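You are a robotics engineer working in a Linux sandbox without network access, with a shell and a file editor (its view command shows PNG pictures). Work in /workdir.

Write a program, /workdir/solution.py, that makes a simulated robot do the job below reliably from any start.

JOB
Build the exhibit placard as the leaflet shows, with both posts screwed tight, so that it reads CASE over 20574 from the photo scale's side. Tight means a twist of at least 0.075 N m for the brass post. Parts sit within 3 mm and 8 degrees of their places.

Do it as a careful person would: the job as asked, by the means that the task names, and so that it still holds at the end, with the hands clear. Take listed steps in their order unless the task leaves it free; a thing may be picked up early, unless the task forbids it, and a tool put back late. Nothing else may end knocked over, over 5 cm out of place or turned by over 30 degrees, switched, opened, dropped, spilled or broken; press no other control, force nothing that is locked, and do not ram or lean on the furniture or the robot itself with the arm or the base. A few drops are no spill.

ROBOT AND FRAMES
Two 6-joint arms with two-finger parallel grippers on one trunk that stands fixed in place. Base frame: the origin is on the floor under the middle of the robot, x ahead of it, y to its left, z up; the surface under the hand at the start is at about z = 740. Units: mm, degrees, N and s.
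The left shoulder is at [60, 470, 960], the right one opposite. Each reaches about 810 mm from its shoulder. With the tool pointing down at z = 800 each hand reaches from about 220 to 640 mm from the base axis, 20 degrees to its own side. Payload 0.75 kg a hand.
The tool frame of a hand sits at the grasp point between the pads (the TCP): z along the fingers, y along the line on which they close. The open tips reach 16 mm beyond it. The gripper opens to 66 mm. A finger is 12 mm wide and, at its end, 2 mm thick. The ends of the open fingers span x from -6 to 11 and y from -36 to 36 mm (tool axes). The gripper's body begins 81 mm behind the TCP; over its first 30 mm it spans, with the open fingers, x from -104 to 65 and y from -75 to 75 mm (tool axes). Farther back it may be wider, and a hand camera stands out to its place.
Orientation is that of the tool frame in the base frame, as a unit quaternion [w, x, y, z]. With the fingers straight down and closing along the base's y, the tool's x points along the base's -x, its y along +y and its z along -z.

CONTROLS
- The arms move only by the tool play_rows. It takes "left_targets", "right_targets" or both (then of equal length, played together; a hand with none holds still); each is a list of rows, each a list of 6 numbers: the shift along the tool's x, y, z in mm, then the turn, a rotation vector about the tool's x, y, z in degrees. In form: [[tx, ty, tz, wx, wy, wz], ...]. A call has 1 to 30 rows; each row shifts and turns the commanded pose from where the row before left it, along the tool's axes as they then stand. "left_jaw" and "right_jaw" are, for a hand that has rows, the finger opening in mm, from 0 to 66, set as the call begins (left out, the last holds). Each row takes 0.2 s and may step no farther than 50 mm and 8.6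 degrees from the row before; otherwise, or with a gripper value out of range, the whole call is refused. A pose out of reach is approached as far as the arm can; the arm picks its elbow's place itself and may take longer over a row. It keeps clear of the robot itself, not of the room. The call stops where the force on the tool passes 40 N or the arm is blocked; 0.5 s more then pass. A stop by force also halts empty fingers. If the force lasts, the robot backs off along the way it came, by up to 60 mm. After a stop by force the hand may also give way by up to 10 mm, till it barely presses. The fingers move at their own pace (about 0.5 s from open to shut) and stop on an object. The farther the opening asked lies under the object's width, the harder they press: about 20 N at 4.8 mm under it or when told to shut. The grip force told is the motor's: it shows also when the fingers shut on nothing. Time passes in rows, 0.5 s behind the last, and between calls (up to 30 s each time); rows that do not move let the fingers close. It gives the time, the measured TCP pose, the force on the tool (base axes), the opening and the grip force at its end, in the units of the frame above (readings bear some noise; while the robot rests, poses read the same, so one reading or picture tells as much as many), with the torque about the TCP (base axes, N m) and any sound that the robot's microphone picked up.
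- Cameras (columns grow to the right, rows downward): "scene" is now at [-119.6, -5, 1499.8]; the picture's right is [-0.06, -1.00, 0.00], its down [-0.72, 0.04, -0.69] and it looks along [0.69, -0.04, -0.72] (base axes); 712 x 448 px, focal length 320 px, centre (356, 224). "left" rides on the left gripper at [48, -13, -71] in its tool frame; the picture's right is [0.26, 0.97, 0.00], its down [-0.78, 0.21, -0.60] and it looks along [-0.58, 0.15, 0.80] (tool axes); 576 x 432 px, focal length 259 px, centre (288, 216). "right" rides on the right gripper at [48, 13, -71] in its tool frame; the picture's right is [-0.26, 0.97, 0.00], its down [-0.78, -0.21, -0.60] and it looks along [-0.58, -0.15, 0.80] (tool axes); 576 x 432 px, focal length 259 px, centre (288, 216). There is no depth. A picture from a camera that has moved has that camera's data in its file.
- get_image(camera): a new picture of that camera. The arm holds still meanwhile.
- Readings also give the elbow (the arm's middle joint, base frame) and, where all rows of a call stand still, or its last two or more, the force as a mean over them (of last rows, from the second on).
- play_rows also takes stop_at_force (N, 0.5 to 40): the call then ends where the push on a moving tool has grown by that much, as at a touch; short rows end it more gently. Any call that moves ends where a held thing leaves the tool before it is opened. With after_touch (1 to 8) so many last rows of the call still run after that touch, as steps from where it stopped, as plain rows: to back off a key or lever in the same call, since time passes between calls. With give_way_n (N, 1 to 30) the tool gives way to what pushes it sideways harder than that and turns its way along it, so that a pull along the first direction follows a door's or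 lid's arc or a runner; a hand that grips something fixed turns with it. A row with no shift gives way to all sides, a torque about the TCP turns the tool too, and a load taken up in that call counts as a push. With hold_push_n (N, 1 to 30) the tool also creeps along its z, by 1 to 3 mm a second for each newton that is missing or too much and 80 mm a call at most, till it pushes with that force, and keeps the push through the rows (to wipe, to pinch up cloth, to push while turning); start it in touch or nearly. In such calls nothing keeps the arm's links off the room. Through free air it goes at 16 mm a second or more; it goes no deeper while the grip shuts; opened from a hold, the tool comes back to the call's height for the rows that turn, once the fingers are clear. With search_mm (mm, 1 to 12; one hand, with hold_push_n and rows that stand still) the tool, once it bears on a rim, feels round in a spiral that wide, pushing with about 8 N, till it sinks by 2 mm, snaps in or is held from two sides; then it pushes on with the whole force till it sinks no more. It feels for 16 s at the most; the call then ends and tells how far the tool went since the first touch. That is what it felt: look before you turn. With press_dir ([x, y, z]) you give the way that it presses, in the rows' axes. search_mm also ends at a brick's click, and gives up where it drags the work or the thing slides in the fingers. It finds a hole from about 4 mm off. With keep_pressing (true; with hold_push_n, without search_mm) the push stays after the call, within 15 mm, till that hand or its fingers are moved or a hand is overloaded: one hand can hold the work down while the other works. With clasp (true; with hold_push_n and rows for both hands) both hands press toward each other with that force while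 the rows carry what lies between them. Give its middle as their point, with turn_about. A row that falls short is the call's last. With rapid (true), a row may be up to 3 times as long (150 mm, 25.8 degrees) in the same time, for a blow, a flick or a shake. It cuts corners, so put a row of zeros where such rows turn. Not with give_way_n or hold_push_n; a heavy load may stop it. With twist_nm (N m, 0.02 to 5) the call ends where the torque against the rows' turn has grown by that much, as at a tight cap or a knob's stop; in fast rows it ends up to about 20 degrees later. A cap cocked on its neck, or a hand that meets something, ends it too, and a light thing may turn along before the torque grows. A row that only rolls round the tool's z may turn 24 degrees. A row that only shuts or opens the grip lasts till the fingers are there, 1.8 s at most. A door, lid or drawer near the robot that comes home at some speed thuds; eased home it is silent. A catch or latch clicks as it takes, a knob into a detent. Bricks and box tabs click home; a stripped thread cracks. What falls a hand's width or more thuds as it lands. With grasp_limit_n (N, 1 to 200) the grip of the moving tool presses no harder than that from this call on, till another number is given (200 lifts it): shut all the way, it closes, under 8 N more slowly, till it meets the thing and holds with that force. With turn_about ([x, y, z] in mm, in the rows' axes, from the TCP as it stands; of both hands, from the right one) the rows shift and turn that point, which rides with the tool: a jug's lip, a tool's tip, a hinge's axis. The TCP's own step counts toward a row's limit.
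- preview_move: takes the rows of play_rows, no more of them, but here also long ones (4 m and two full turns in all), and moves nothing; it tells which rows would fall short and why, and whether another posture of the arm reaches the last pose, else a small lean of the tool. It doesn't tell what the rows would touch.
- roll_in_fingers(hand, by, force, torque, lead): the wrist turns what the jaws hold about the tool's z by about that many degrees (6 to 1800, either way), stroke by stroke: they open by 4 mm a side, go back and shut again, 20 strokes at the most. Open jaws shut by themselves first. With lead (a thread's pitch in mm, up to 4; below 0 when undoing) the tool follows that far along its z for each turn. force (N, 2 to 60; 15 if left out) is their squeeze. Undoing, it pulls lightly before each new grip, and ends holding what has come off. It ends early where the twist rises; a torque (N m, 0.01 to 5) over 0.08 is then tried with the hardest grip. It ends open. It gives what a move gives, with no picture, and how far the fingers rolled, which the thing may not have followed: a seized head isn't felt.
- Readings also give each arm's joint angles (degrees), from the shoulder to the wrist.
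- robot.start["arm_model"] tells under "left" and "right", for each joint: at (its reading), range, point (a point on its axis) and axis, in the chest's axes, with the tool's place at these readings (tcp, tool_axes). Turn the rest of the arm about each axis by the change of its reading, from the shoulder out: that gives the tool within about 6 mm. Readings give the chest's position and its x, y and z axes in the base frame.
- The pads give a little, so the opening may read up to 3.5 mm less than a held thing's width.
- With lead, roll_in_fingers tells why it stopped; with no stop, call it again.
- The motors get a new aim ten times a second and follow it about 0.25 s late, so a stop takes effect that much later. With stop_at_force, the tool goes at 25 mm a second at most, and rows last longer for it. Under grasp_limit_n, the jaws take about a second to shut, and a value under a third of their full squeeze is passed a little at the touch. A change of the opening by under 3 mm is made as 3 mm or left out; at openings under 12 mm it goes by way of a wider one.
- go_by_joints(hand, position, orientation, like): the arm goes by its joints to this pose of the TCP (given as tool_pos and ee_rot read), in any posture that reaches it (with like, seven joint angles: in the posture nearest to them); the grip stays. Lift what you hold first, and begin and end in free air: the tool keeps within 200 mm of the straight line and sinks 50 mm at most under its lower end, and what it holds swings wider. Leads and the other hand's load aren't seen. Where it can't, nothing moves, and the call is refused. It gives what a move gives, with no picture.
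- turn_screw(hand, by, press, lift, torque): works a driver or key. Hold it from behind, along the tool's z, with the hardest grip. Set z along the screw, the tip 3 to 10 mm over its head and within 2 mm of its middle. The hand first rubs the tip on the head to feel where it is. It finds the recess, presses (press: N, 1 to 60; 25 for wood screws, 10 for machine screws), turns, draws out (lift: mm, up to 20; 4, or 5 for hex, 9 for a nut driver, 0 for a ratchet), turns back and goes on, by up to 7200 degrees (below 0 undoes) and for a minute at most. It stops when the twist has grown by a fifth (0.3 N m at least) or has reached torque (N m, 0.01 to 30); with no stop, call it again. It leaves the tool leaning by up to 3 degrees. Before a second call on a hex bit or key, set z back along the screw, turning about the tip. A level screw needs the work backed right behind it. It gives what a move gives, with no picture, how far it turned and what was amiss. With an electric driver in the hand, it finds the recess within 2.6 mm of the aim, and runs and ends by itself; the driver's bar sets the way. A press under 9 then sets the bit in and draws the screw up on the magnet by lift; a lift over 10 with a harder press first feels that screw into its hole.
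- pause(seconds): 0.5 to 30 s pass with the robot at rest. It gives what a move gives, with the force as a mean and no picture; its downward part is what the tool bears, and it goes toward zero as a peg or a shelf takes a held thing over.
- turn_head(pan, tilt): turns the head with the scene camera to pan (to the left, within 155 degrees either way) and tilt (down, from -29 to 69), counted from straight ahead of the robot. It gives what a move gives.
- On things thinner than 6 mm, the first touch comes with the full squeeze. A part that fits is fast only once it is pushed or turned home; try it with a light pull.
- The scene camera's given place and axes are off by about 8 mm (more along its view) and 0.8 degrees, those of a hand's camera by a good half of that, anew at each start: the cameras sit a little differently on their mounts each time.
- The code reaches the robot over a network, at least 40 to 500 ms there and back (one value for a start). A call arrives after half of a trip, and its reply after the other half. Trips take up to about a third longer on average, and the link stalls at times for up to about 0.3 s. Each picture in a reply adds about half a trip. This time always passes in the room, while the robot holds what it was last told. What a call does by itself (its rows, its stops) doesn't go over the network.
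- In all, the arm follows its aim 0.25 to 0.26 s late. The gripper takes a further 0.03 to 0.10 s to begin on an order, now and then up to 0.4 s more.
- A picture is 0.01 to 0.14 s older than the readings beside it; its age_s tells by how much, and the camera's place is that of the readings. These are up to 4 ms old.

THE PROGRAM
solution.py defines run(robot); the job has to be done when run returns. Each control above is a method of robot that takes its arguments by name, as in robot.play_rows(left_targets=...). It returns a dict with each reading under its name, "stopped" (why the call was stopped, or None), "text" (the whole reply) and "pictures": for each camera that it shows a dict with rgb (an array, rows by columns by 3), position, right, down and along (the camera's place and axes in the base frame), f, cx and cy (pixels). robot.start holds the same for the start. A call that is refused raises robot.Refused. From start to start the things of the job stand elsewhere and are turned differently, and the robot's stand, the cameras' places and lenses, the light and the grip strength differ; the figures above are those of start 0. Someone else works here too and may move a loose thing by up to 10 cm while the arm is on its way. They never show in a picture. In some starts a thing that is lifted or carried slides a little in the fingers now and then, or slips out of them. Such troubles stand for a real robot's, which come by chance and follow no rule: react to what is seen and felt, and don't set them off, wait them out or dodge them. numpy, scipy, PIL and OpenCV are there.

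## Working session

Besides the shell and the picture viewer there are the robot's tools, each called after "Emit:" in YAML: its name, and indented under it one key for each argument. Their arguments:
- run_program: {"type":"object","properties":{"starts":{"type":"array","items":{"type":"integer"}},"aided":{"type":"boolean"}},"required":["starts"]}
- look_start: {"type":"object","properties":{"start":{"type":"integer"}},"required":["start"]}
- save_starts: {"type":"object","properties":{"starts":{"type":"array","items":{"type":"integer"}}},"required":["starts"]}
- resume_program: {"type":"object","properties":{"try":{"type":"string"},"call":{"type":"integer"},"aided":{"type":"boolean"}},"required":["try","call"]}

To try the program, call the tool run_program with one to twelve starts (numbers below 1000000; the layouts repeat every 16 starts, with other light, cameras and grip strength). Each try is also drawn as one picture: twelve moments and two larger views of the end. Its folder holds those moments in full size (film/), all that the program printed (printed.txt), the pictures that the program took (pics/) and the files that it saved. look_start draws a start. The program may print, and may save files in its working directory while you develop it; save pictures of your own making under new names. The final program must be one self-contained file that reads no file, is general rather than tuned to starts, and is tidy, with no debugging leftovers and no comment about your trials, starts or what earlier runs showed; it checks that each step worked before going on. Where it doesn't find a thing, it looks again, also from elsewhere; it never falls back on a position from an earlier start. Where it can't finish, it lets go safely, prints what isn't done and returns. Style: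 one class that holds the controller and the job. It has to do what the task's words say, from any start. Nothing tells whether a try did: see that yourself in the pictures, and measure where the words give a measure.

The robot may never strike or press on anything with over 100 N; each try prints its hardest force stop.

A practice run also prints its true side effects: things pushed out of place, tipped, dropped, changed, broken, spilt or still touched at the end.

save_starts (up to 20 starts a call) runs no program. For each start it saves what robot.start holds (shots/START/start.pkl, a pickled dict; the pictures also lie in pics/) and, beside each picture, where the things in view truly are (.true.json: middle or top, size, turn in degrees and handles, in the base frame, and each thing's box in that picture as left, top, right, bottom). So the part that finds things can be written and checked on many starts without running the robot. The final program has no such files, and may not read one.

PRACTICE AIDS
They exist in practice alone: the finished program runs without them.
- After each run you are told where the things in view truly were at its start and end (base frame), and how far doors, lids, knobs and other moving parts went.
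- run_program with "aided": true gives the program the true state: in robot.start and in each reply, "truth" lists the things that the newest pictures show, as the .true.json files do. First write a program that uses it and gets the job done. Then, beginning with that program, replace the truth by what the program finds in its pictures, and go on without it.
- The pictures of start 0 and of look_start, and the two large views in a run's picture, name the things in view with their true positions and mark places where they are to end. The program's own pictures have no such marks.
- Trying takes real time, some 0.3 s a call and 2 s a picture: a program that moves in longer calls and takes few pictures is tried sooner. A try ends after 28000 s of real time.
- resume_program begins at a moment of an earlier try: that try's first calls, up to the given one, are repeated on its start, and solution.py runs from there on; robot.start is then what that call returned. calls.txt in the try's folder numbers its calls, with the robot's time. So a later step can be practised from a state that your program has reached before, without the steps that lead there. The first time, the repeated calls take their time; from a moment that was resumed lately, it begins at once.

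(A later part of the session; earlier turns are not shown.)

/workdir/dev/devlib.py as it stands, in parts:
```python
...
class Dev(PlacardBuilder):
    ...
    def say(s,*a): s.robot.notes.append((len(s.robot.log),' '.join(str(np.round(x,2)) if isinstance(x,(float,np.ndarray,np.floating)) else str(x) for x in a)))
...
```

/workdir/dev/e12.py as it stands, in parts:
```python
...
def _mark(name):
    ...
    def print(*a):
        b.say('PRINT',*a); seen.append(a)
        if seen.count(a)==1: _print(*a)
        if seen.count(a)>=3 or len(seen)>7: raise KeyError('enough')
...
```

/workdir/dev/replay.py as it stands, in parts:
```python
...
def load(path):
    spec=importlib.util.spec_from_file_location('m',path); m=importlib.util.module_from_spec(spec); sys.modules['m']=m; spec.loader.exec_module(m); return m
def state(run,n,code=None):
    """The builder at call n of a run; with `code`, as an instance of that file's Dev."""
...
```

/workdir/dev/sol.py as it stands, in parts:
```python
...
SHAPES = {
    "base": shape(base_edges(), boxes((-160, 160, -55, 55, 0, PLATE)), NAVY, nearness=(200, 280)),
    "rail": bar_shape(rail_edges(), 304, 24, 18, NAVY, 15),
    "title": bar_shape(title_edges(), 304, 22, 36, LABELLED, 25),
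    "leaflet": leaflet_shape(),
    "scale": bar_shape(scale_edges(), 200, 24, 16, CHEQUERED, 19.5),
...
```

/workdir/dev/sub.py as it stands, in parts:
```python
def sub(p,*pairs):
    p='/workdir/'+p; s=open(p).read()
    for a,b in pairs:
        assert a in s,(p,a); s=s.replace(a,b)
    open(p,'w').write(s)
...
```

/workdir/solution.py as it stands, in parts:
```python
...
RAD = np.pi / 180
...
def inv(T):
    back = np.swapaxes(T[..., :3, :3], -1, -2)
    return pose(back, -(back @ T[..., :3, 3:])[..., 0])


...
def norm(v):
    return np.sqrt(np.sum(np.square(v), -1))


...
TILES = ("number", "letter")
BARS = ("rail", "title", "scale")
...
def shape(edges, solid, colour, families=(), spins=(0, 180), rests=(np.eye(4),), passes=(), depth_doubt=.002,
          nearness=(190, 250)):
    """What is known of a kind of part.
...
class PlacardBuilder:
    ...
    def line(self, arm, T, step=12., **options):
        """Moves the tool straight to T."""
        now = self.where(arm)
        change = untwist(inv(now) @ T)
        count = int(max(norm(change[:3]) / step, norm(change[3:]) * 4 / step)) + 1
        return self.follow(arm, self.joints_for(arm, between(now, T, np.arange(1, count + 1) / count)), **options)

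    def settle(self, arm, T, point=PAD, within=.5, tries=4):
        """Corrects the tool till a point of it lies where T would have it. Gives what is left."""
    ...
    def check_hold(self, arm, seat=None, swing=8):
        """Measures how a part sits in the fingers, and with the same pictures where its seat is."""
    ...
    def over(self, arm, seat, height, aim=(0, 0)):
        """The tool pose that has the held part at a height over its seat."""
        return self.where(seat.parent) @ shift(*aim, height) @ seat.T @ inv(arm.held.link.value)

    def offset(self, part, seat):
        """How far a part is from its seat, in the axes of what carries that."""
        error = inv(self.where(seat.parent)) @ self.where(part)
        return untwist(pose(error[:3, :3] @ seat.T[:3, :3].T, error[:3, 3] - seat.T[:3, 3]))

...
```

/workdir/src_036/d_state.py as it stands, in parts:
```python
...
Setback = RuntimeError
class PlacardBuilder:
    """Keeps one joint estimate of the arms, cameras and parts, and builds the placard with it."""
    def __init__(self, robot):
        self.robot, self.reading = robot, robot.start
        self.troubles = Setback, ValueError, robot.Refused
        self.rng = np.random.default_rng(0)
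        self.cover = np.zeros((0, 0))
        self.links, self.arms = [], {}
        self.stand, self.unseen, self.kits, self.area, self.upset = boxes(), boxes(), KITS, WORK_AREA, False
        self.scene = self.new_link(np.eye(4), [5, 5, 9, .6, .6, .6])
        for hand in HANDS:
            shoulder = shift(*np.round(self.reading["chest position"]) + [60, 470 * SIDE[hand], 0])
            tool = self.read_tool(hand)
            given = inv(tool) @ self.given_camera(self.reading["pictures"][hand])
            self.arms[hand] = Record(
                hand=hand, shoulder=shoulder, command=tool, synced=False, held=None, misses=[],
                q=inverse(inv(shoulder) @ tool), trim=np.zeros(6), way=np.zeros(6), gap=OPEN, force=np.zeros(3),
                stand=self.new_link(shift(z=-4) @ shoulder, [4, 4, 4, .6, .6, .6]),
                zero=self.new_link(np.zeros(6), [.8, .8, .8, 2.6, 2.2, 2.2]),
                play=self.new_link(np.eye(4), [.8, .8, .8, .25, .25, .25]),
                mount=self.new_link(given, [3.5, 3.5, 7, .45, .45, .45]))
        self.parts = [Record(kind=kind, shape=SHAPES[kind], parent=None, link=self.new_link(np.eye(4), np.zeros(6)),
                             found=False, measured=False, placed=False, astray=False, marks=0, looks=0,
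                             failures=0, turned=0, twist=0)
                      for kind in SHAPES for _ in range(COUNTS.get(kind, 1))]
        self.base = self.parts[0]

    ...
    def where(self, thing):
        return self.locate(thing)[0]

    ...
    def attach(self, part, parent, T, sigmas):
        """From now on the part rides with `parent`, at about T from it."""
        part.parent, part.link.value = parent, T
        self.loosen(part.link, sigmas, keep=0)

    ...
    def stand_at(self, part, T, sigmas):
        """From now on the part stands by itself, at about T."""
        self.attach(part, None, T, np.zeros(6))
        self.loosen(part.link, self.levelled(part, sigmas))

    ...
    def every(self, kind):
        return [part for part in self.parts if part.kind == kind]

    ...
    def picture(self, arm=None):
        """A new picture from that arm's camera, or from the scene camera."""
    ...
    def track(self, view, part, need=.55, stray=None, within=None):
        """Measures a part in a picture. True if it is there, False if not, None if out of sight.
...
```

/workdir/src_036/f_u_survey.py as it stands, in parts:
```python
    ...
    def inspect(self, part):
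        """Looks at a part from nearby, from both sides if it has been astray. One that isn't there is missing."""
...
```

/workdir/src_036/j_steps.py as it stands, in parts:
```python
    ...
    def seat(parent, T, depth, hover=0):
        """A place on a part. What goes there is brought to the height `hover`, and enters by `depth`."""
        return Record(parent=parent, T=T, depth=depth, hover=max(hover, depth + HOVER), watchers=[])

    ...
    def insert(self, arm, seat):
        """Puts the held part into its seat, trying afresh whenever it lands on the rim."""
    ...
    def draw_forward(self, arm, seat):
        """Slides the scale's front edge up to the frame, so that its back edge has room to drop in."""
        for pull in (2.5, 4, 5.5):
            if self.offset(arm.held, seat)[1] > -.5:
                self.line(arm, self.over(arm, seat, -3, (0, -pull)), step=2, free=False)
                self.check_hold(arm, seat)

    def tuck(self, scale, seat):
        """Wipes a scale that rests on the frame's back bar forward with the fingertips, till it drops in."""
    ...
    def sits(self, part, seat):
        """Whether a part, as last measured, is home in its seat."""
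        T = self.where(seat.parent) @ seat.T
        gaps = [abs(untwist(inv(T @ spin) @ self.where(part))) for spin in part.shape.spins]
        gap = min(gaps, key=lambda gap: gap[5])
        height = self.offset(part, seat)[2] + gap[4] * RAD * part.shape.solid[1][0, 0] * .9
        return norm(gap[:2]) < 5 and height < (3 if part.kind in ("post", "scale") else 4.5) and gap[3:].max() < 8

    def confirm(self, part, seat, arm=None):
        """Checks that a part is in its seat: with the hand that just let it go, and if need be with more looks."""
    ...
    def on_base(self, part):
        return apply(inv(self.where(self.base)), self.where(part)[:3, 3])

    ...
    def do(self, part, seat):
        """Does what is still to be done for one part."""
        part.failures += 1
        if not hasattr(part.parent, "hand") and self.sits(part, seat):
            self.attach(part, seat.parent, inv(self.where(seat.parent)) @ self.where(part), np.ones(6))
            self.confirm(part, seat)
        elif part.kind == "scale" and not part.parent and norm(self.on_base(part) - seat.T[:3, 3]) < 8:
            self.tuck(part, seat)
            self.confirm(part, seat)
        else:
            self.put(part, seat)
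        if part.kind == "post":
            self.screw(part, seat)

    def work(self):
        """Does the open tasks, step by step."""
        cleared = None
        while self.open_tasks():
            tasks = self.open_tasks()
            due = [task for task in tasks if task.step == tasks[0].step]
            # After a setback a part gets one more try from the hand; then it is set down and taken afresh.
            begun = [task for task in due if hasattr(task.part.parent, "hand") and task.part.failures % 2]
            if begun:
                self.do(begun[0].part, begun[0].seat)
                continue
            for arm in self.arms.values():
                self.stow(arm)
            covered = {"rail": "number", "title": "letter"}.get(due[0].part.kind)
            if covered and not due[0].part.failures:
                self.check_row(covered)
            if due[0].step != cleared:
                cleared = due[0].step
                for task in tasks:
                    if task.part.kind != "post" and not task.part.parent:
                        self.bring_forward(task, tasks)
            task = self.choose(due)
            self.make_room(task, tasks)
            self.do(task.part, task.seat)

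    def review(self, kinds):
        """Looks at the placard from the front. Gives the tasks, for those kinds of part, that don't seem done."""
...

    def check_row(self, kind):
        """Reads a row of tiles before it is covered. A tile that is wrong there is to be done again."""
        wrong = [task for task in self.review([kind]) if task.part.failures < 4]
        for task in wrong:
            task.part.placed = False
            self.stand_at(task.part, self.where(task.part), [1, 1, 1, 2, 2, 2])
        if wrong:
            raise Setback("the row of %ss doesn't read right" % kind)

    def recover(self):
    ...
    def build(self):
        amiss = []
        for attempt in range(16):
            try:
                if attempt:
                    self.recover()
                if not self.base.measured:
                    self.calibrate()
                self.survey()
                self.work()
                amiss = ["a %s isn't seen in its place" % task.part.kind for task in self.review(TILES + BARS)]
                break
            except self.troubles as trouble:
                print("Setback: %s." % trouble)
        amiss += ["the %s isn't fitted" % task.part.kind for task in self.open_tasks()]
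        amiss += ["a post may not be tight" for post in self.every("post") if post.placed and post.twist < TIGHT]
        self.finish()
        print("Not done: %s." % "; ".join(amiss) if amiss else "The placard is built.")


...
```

```bash
cd /workdir && for r in 023_start42 026_start84 026_start90 027_start92; do echo == $r; cat runs/$r/printed.txt; n=$(grep -n "PECK scale" runs/$r/notes.txt | head -1 | cut -d: -f1); tail -n +$n runs/$r/notes.txt | grep -E "scale|>>|PRINT|truth" | cut -c1-150 | head -24; done
python3 - <<'E'
import glob,cv2,numpy as np
rows=[]
for r in ('023_start42','026_start84','026_start90'):
    P=sorted(glob.glob('/workdir/runs/%s/pics/*.png'%r),key=lambda f:int(f.split('/')[-1].split('_')[0]))[-3:]
    ims=[]
    for f in P:
        im=cv2.resize(cv2.imread(f),(576,432)); cv2.putText(im,r+' '+f.split('/')[-1],(4,20),0,.7,(0,255,0),2); ims.append(im)
    rows.append(np.hstack(ims))
cv2.imwrite('/workdir/v/a.png',np.vstack(rows))
E
```

```text
== 023_start42
The placard is built.
1140 PECK scale -1.6 aim [0. 0.] hover [0.98 1.2  6.69] seen [-0.68  1.93 -1.63  0.61  0.02  0.4 ] F [-11.  -18.7  10.8]
1142    track r scale 4 True  0.95 n173 s4 [ 0.1  0.1  0.  -0.  -0.1  0.3]
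1144    track r scale 4 True  0.96 n175 s4 [ 0.  -0.1  0.1 -0.1  0.   0.2]
1147 >> confirm ('scale', 4) t=2412
1148    track r scale 4 True  0.96 n210 s4 [ 0.8  1.4 -2.   7.8 -0.2  0.4]
1148    truth [462.0, 83.0, 772.0] yaw 90.0 tilt 0 [764.0, 780.0] est [462.18  80.37 770.67] -90 8
1148 PUT scale [ 0.4   1.05 -1.31  7.83 -0.11  0.36]
1148 >> review t=2412
1150    track r scale 4 True  0.93 n191 s2 [-0.1 -1.1  0.5 -2.5  0.2  0.1]
1152    track r scale 4 True  0.95 n156 s3 [ 0.  -1.6 -0.6 -2.7 -0.6 -0. ]
1152 >> finish t=2423
1153 PRINT The placard is built.
== 026_start84
Setback: the base is not where it was.
The placard is built.
1229 PECK scale 3.6 aim [0. 0.] hover [0.72 0.14 7.57] seen [-3.73  3.73  1.48  0.88  1.35  0.14] F [-1.7 -2.9  3.1]
1231    track r scale 4 True  0.98 n184 s0 [ 0.   0.  -0.   0.   0.1 -0. ]
1240    track r scale 4 True  0.98 n183 s10 [ 0.2  0.1  0.3 -0.  -0.5  0.3]
1240    truth [497.0, 57.0, 776.0] yaw -92.0 tilt 28 [763.0, 789.0] est [497.26  53.24 774.06] -92 29
1240 PECK scale -2.5 aim [ 1.86 -1.86] hover [ 2.31 -2.01  7.12] seen [ 0.04  1.62 -2.56  1.26  0.01 -0.01] F [-6.9 -9.5 10.5]
1242    track r scale 4 True  0.98 n183 s3 [ 0.   0.1  0.1 -0.  -0.2  0.2]
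1244    track r scale 4 True  0.98 n183 s1 [-0.  -0.   0.  -0.  -0.   0.2]
1246    track r scale 4 True  0.94 n175 s1 [-0.   0.   0.1 -0.1  0.   0.1]
1249 >> confirm ('scale', 4) t=2158
1250    track r scale 4 True  0.95 n211 s6 [ 1.2  2.5 -1.4 10.  -0.2  0.2]
1252    track r scale 4 True  0.97 n197 s1 [ 0.9 -1.  -0.6 -4.8  0.2  0.1]
1252    truth [499.0, 55.0, 772.0] yaw -92.0 tilt 0 [764.0, 780.0] est [499.19  51.45 770.06] -92 5
1252 PUT scale [ 1.72  1.02 -1.93  5.21  0.03  0.25]
1252 >> review t=2161
1254    track r scale 4 True  0.97 n200 s2 [-1.3 -0.6  1.1 -2.6 -0.1 -0.2]
1256    track r scale 4 True  0.97 n116 s2 [-1.  -0.8  0.8 -1.6 -0.2 -0.1]
1256 >> finish t=2169
1257 PRINT The placard is built.
== 026_start90
The placard is built.
1005 PECK scale -0.3 aim [0. 0.] hover [ 2.84 -0.35  4.02] seen [ 0.05  1.38 -0.42  0.73 -0.1   0.07] F [ -6.  -10.3   7.6]
1007    track r scale 4 True  0.97 n191 s1 [-0.  -0.1  0.   0.   0.   0.1]
1009    track r scale 4 True  0.89 n175 s1 [ 0.   0.1  0.  -0.  -0.   0.1] 0.95 n188 s0 [ 0.   0.2  0.1  0.  -0.1  0.2]
1011    track r scale 4 True  0.91 n178 s0 [-0.  -0.  -0.1 -0.   0.  -0. ]
1014 >> confirm ('scale', 4) t=2011
1015    track r scale 4 True  0.97 n229 s3 [ 1.2  1.1 -1.2  8.4 -0.2  0. ]
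1017    track r scale 4 True  0.98 n180 s1 [ 0.4 -1.1 -0.7 -4.7  0.1  0.1]
1017    truth [466.0, 83.0, 772.0] yaw 91.0 tilt 0 [764.0, 780.0] est [466.99  83.97 770.31] -89 4
1017 PUT scale [ 1.21 -0.08 -1.78  3.72 -0.09  0.17]
1017 >> review t=2016
1019    track r scale 4 True  0.97 n173 s0 [-0.1 -0.1  0.2 -0.9  0.  -0.2]
1021    track r scale 4 True  0.98 n177 s2 [-0.7 -0.9  1.  -2.3 -0.1 -0.1]
1021 >> finish t=2026
1022 PRINT The placard is built.
== 027_start92
The placard is built.
1020 PECK scale -0.8 aim [0. 0.] hover [ 0.22 -1.54  6.61] seen [ 0.47  0.66 -1.13  0.4   0.18 -0.04] F [-2.  -2.9  6.8]
1022    track r scale 4 True  0.99 n171 s0 [ 0.  -0.  -0.1  0.  -0.1 -0. ]
1024    track r scale 4 True  0.98 n170 s0 [ 0. -0. -0.  0. -0. -0.]
1026    track r scale 4 True  0.98 n170 s0 [ 0. -0. -0.  0. -0. -0.]
1029 >> confirm ('scale', 4) t=2032
1030    track r scale 4 True  0.99 n203 s16 [ 0.1  3.7  1.9 18.3  0.6 -0.5]
1032    track r scale 4 True  0.95 n194 s0 [-0.2 -0.5  0.8 -2.6 -0.4 -0.2]
1034    track r scale 4 True  0.98 n177 s0 [-0.   0.4  0.1  1.4  0.  -0.1]
1034 PRINT Setback: the scale isn't in its place.
1034 >> recover t=2042
1034 >> survey t=2042
1036    track s scale 4 True  1.00 n205 s0 [ 0.4  0.3  1.  -0.3 -0.2  0. ]
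1036 FOUND title True [455. -38. 885.] 93 1 truth [452.0, -41.0, 884.0] -87.0 0
1042 >> confirm ('scale', 4) t=2069
1044    track r scale 4 True  0.97 n265 s1 [-0.1 -1.4 -0.5 -4.2  0.2  0.2]
1044 >> review t=2074
1046    track r scale 4 True  0.98 n256 s1 [-0.1  0.3  0.1 -1.5 -0.2 -0.1]
1048    track r scale 4 True  0.97 n234 s5 [-0.1 -2.3 -0.8  0.1  0.1 -0.1]
1048 >> finish t=2082
1049 PRINT The placard is built.
```

View /workdir/v/a.png

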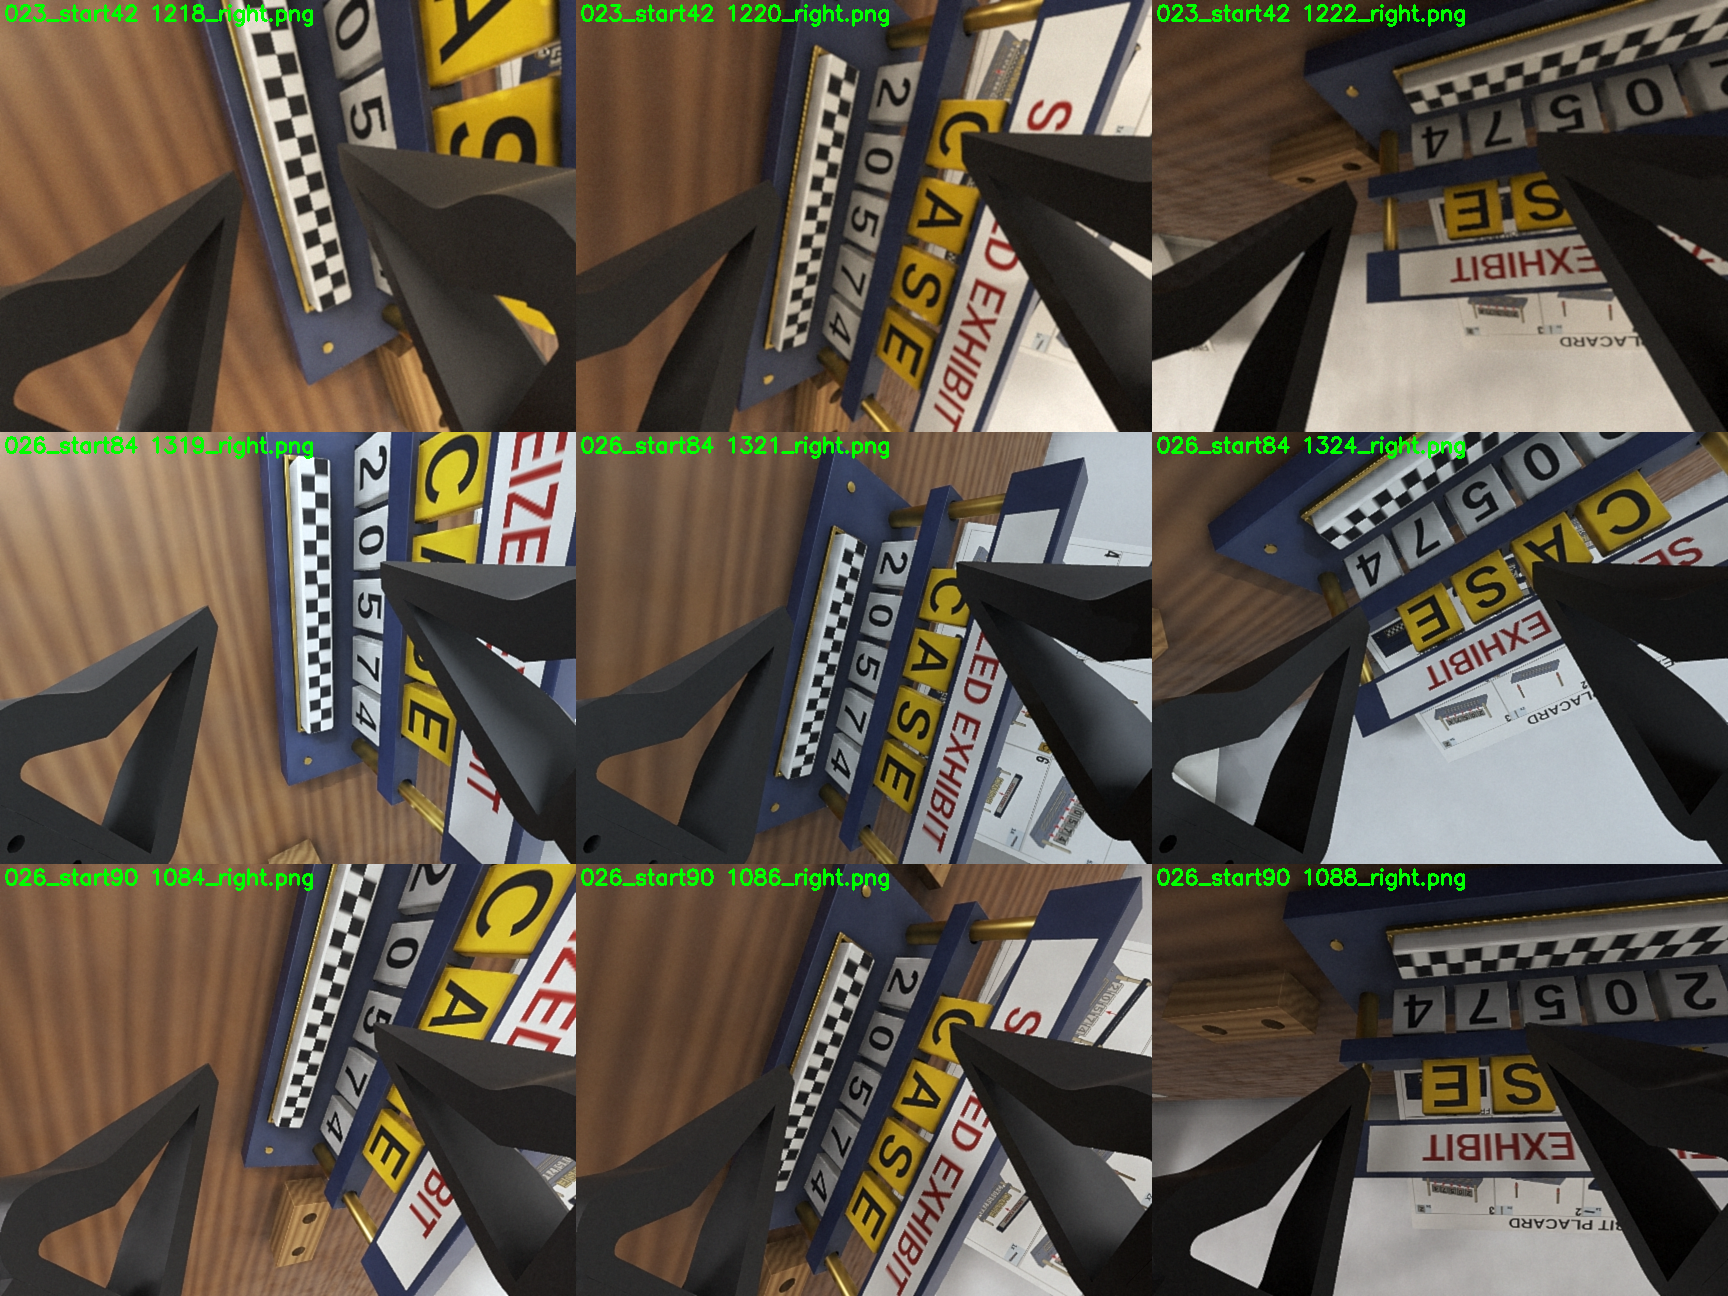

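```bash
cd /workdir && cat dev/sub.py && python3 - <<'E'
import sys; sys.path.insert(0,'dev')
from sub import sub
sub('src/j_steps.py',
('''        height = self.offset(part, seat)[2] + gap[4] * RAD * part.shape.solid[1][0, 0] * .9
        return norm(gap[:2]) < 5 and height < (3 if part.kind in ("post", "scale") else 4.5) and gap[3:].max() < 8
''','''        # A scale may rest on its frame with one edge, so its roll counts toward its height too.
        levers = part.shape.solid[1][0, :2] * [.9, part.kind == "scale"]
        height = self.offset(part, seat)[2] + gap[[4, 3]] * RAD @ levers
        return norm(gap[:2]) < 5 and height < {"scale": 2.2, "post": 3}.get(part.kind, 4.5) and gap[3:].max() < 8
'''),
('''        if not hasattr(part.parent, "hand") and self.sits(part, seat):
            self.attach(part, seat.parent, inv(self.where(seat.parent)) @ self.where(part), np.ones(6))
            self.confirm(part, seat)
        elif part.kind == "scale" and not part.parent and norm(self.on_base(part) - seat.T[:3, 3]) < 8:
            self.tuck(part, seat)
            self.confirm(part, seat)
''','''        on_frame = part.kind == "scale" and not part.parent and norm(self.on_base(part) - seat.T[:3, 3]) < 8
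        if on_frame and part.failures % 4:
            self.tuck(part, seat)
            self.confirm(part, seat)
        elif not hasattr(part.parent, "hand") and self.sits(part, seat):
            self.attach(part, seat.parent, inv(self.where(seat.parent)) @ self.where(part), np.ones(6))
            self.confirm(part, seat)
'''),
('''                self.check_row(covered)
''','''                self.inspect([covered])
'''),
('''    def check_row(self, kind):
        """Reads a row of tiles before it is covered. A tile that is wrong there is to be done again."""
        wrong = [task for task in self.review([kind]) if task.part.failures < 4]
        for task in wrong:
            task.part.placed = False
            self.stand_at(task.part, self.where(task.part), [1, 1, 1, 2, 2, 2])
        if wrong:
            raise Setback("the row of %ss doesn't read right" % kind)
''','''    def inspect(self, kinds):
        """Gives the parts of those kinds that seem wrong. Those of the last kind are still free, and are done again."""
        wrong = [task.part for task in self.review(kinds)]
        again = [part for part in wrong if part.kind == kinds[-1] and part.rejections < 3]
        for part in again:
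            part.placed, part.rejections = False, part.rejections + 1
            self.stand_at(part, self.where(part), [1, 1, 1, 2, 2, 2])
        if again:
            raise Setback("a %s doesn't look right from the front" % kinds[-1])
        return wrong
'''),
('''                amiss = ["a %s isn't seen in its place" % task.part.kind for task in self.review(TILES + BARS)]
''','''                amiss = ["a %s isn't seen in its place" % part.kind for part in self.inspect(TILES + BARS)]
'''))
sub('src/d_state.py',('failures=0, turned=0, twist=0)','failures=0, rejections=0, turned=0, twist=0)'))
E
cat > dev/e16.py <<'E'
# leaves the scale perched on purpose; lets the review find it in half of the starts; then wipes the seated scale too
def _draw(s,arm,seat):
    if s.spoiled: return PlacardBuilder.draw_forward(s,arm,seat)
    s.spoiled=True
    s.line(arm,s.over(arm,seat,3),step=2,free=False)
    s.settle(arm,s.over(arm,seat,2,(0,s.back)),arm.held.link.value[:3,3],within=.6)
    s.line(arm,s.over(arm,seat,-1,(0,s.back)),step=2,free=False); s.check_hold(arm,seat); s.say('SPOILED',s.offset(arm.held,seat))
def _confirm(s,part,seat,arm=None):
    if part.kind=='scale' and arm and s.blind:
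        s.blind=False; r=s.track(s.picture(arm),part,.5); s.say('BLIND would say',s.sits(part,seat)); part.placed=True; return
    PlacardBuilder.confirm(s,part,seat,arm)
def _sits(s,part,seat):
    r=PlacardBuilder.sits(s,part,seat)
    if part.kind=='scale' and norm(s.offset(part,seat)[:3])<20:
        T=[t for c in s.robot.log[-3:] for t in c[2].get('truth',[]) if t['name']=='photo scale'][-1:]
        s.say('SITS',r,s.offset(part,seat),[(t['centre'],t['tilt']) for t in T])
    return r
def _inspect(s,kinds):
    r=PlacardBuilder.inspect(s,kinds)
    if 'scale' in kinds and not s.wiped:
        s.wiped=True; p=s.every('scale')[0]; p.placed=False; p.failures=0; s.stand_at(p,s.where(p),[1,1,1,2,2,2]); raise Setback('forced wipe')
    return r
Dev.draw_forward=_draw; Dev.confirm=_confirm; Dev.sits=_sits; Dev.inspect=_inspect; Dev.spoiled=Dev.wiped=False
_mark('tuck')
_exp=exp
def exp(b):
    rng=np.random.default_rng(int(abs(b.reading['left_tool_pos'][0])*10+b.reading['pictures']['scene']['rgb'][::9,::9].sum()))
    b.blind=bool(rng.integers(2)); b.back=rng.uniform(2,3.5); b.say('TRIAL',b.blind,b.back); _exp(b)
E
python3 dev/build.py dev/e12.py dev/e16.py && python3 -c "import ast;ast.parse(open('solution.py').read())" && awk 'length>120' src/*.py | wc -l; cat src/f_u_survey.py
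```

```text
def sub(p,*pairs):
    p='/workdir/'+p; s=open(p).read()
    for a,b in pairs:
        assert a in s,(p,a); s=s.replace(a,b)
    open(p,'w').write(s)
def cut(p,a,b,new):
    p='/workdir/'+p; s=open(p).read(); i=s.index(a); j=s.index(b,i) if b else len(s); open(p,'w').write(s[:i]+new+s[j:])
0
    # ------------------------------------------------------------ finding the parts

    def calibrate(self):
        """Shows each hand camera its own fingers against the wall."""
        for arm in self.arms.values():
            self.park(arm)
        for arm in self.arms.values():
            self.travel(arm, shift(480, 430 * SIDE[arm.hand], 1130) @ turn(Y, -75) @ DOWN)
            for gap in (66, 46, 26):
                self.set_jaw(arm, gap)
                self.find_fingers(arm)
        self.call("turn_head", pan=0, tilt=50)

    def middle(self, part):
        return (self.where(part) @ part.shape.solid[0][0])[:3, 3]

    def measure_base(self):
        """Looks at the base with each empty hand, which also shows how that arm's readings err."""
        seen = False
        for arm in self.arms.values():
            for distance, x in () if arm.held else (((280, 340), 0), ((240, 280), -90 * SIDE[arm.hand])):
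                view = self.look(apply(self.where(self.base), [x, 0, 20]), [self.base], distance, (50, 85), arms=[arm])
                seen |= bool(view and self.track(view, self.base))
        self.base.found = self.base.measured = seen

    def inspect(self, part):
        """Looks at a part from nearby, from both sides if it has been astray. One that isn't there is missing."""
        T, rough = self.where(part), part.astray and not part.measured and not part.looks
        facing = T[:3, 1] if tilt(T) < 45 or tilt(T) > 135 else T[:3, 2]
        sides = np.arctan2(facing[1], facing[0]) / RAD + np.array([0, 180])
        if part.kind == "post":
            angles = {"elevation": (35, 60)}
        elif (part.astray or part.kind in TILES and part.measured) and not rough:
            angles = {"elevation": (28, 50), "sides": sides[[part.looks % 2]], "width": 40}
        else:
            angles = {"elevation": (40, 65), "sides": sides, "width": 50} if part.kind in TILES else {}
        part.looks += 1
        view = self.look(self.middle(part), [part], np.add(part.shape.nearness, 50 * rough), **angles)
        if view is None:
            return
        if not part.measured:
            stored = part.kind == "post" and not part.astray
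            self.loosen(part.link, self.levelled(part, NUDGED * (.22 if stored else 1)))
        seen = (self.relocate if part.measured else self.track)(view, part, .85 if rough else .6)
        part.found = bool(seen) or seen is None and not rough
        if part.found and part.astray and part.kind in BARS:
            self.weigh_bar(view, part)
        self.take_in(view, but=part)

    def take_in(self, view, but=None):
        """Measures what else lies near a hand camera, and looks there for what is missing."""
        eye = self.camera(view)[0][:3, 3]
        for part in self.parts:
            wanted = part.found and part is not but and part.parent is None and part.kind not in SCENERY
            if wanted and norm(self.middle(part) - eye) < 300 and (part.measured or part.kind != "scale"):
                self.track(view, part, .75)
        self.find_missing(view)

    def note_parts(self):
        """Rights the tiles' frames by their glyphs, and puts the stand under the two stored posts."""
        for tile in self.read_row("number") + self.read_row("letter"):
            if tile.flip and not tile.placed:
                self.reframe(tile, FLIPS[tile.flip])
                tile.marks, tile.flip = tile.marks[:, np.arange(len(FLIPS)) ^ tile.flip], 0
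        feet = [self.where(post)[:2, 3] for post in self.every("post")
                if post.found and post.shape is not BARE_POST and (post.measured or not self.upset)]
        if len(feet) == 2 and norm(feet[0] - feet[1]) < 80:
            angle = np.arctan2(*(feet[0] - feet[1])[::-1]) / RAD
            self.stand = moved(shift(*np.mean(feet, 0), TABLE) @ turn(Z, angle), boxes((-56, 56, -26, 26, 0, 36)))
        elif feet and not (norm(self.stand[0][:, :2, 3] - feet[0]) < PAIR + 12).any():
            self.stand = moved(shift(*feet[0], TABLE), boxes((-70, 70, -70, 70, 0, 36)))

    def survey(self):
        """Finds every part, measures it from nearby and reads the tiles. What has gone is looked for afresh."""
        for arm in self.arms.values():
            self.park(arm)
        view = self.picture()
        for part in self.parts:
            part.looks = 0
            if part.found and part.parent is None:
                need = .3 if part is self.base and any(not bar.found for bar in self.parts if bar.kind in BARS) else .5
                part.found = self.track(view, part, need) is not False and not self.has_slid(view, part)
        for _ in range(3):
            self.find_missing(view)
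        spots = list(np.stack(grid((320, 480, 640), np.linspace(*self.area[:, 1] + (130, -130), 5), [TABLE]), -1))
        spots += [np.r_[self.middle(part)[:2], TABLE] + aside for part in self.parts if self.upset and not part.found
                  for aside in (0, 25 * Y)]
        for _ in range(80):
            self.note_parts()
            parts = [part for part in self.parts if part.kind not in SCENERY and not hasattr(part.parent, "hand")]
            missing = [part for part in parts if not part.found]
            unsure = [part for part in parts if part.found and part.looks < 3 + part.astray
                      and (not part.measured or part.astray and not part.parent)]
            # The hands stay above whatever may stand where it isn't yet known to.
            height = max([POST + 6 if part.kind == "post" else 52 for part in missing + unsure], default=0)
            self.unseen = boxes((*self.area.T.ravel(), TABLE - 1, TABLE + height))
            if not unsure and not missing:
                unsure = [part for part in parts if part.kind in TILES and part.sureness < .2 and part.looks < 5]
            if self.base.found and not self.base.measured:
                self.measure_base()
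            elif unsure:
                hand = min([self.where(arm)[:3, 3] for arm in self.arms.values()], key=lambda place: place[2])
                self.inspect(min(unsure, key=lambda part: (part.kind != "post", norm(self.middle(part) - hand))))
            elif missing and spots:
                spot = spots.pop(norm(np.array(spots) - self.middle(missing[0])).argmin())
                view = self.look(spot, [], (230, 290), (55, 85))
                if view:
                    self.take_in(view)
            else:
                break
        self.unseen = boxes()
        if missing:
            raise Setback("the %s can't be found" % missing[0].kind)
```

```bash
cd /workdir && sed -i 's/self\.inspect(\[covered\])/self.check_over([covered])/; s/def inspect(self, kinds)/def check_over(self, kinds)/; s/self\.inspect(TILES + BARS)/self.check_over(TILES + BARS)/' src/j_steps.py && sed -i 's/PlacardBuilder.inspect/PlacardBuilder.check_over/; s/Dev.inspect=/Dev.check_over=/' dev/e16.py && grep -n "inspect\|check_over" src/*.py dev/e16.py | cut -c1-170; cat src/*.py | grep -E "^\s*def " | sed 's/(.*//' | sort | uniq -d; awk 'length>120' src/*.py; python3 dev/build.py dev/e12.py dev/e16.py && python3 -c "
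import sys; sys.path.insert(0,'dev'); import replay,numpy as np
m,b=replay.state('036_start130',5,'/workdir/dev/sol.py') if 0 else (replay.load('dev/sol.py'),None)
print(m.PlacardBuilder.check_over, m.SHAPES['scale'].solid[1][0,:2]*[.9,True], np.arange(6.)[[4,3]]*m.RAD@np.ones(2))"
```

```text
src/f_u_survey.py:26:    def inspect(self, part):
src/f_u_survey.py:103:                self.inspect(min(unsure, key=lambda part: (part.kind != "post", norm(self.middle(part) - hand))))
src/j_steps.py:314:                self.check_over([covered])
src/j_steps.py:339:    def check_over(self, kinds):
src/j_steps.py:384:                amiss = ["a %s isn't seen in its place" % part.kind for part in self.check_over(TILES + BARS)]
dev/e16.py:18:def _inspect(s,kinds):
dev/e16.py:19:    r=PlacardBuilder.check_over(s,kinds)
dev/e16.py:23:Dev.draw_forward=_draw; Dev.confirm=_confirm; Dev.sits=_sits; Dev.check_over=_inspect; Dev.spoiled=Dev.wiped=False
<function PlacardBuilder.check_over at 0x7f87f0d73060> [90. 12.] 0.12217304763960307
```

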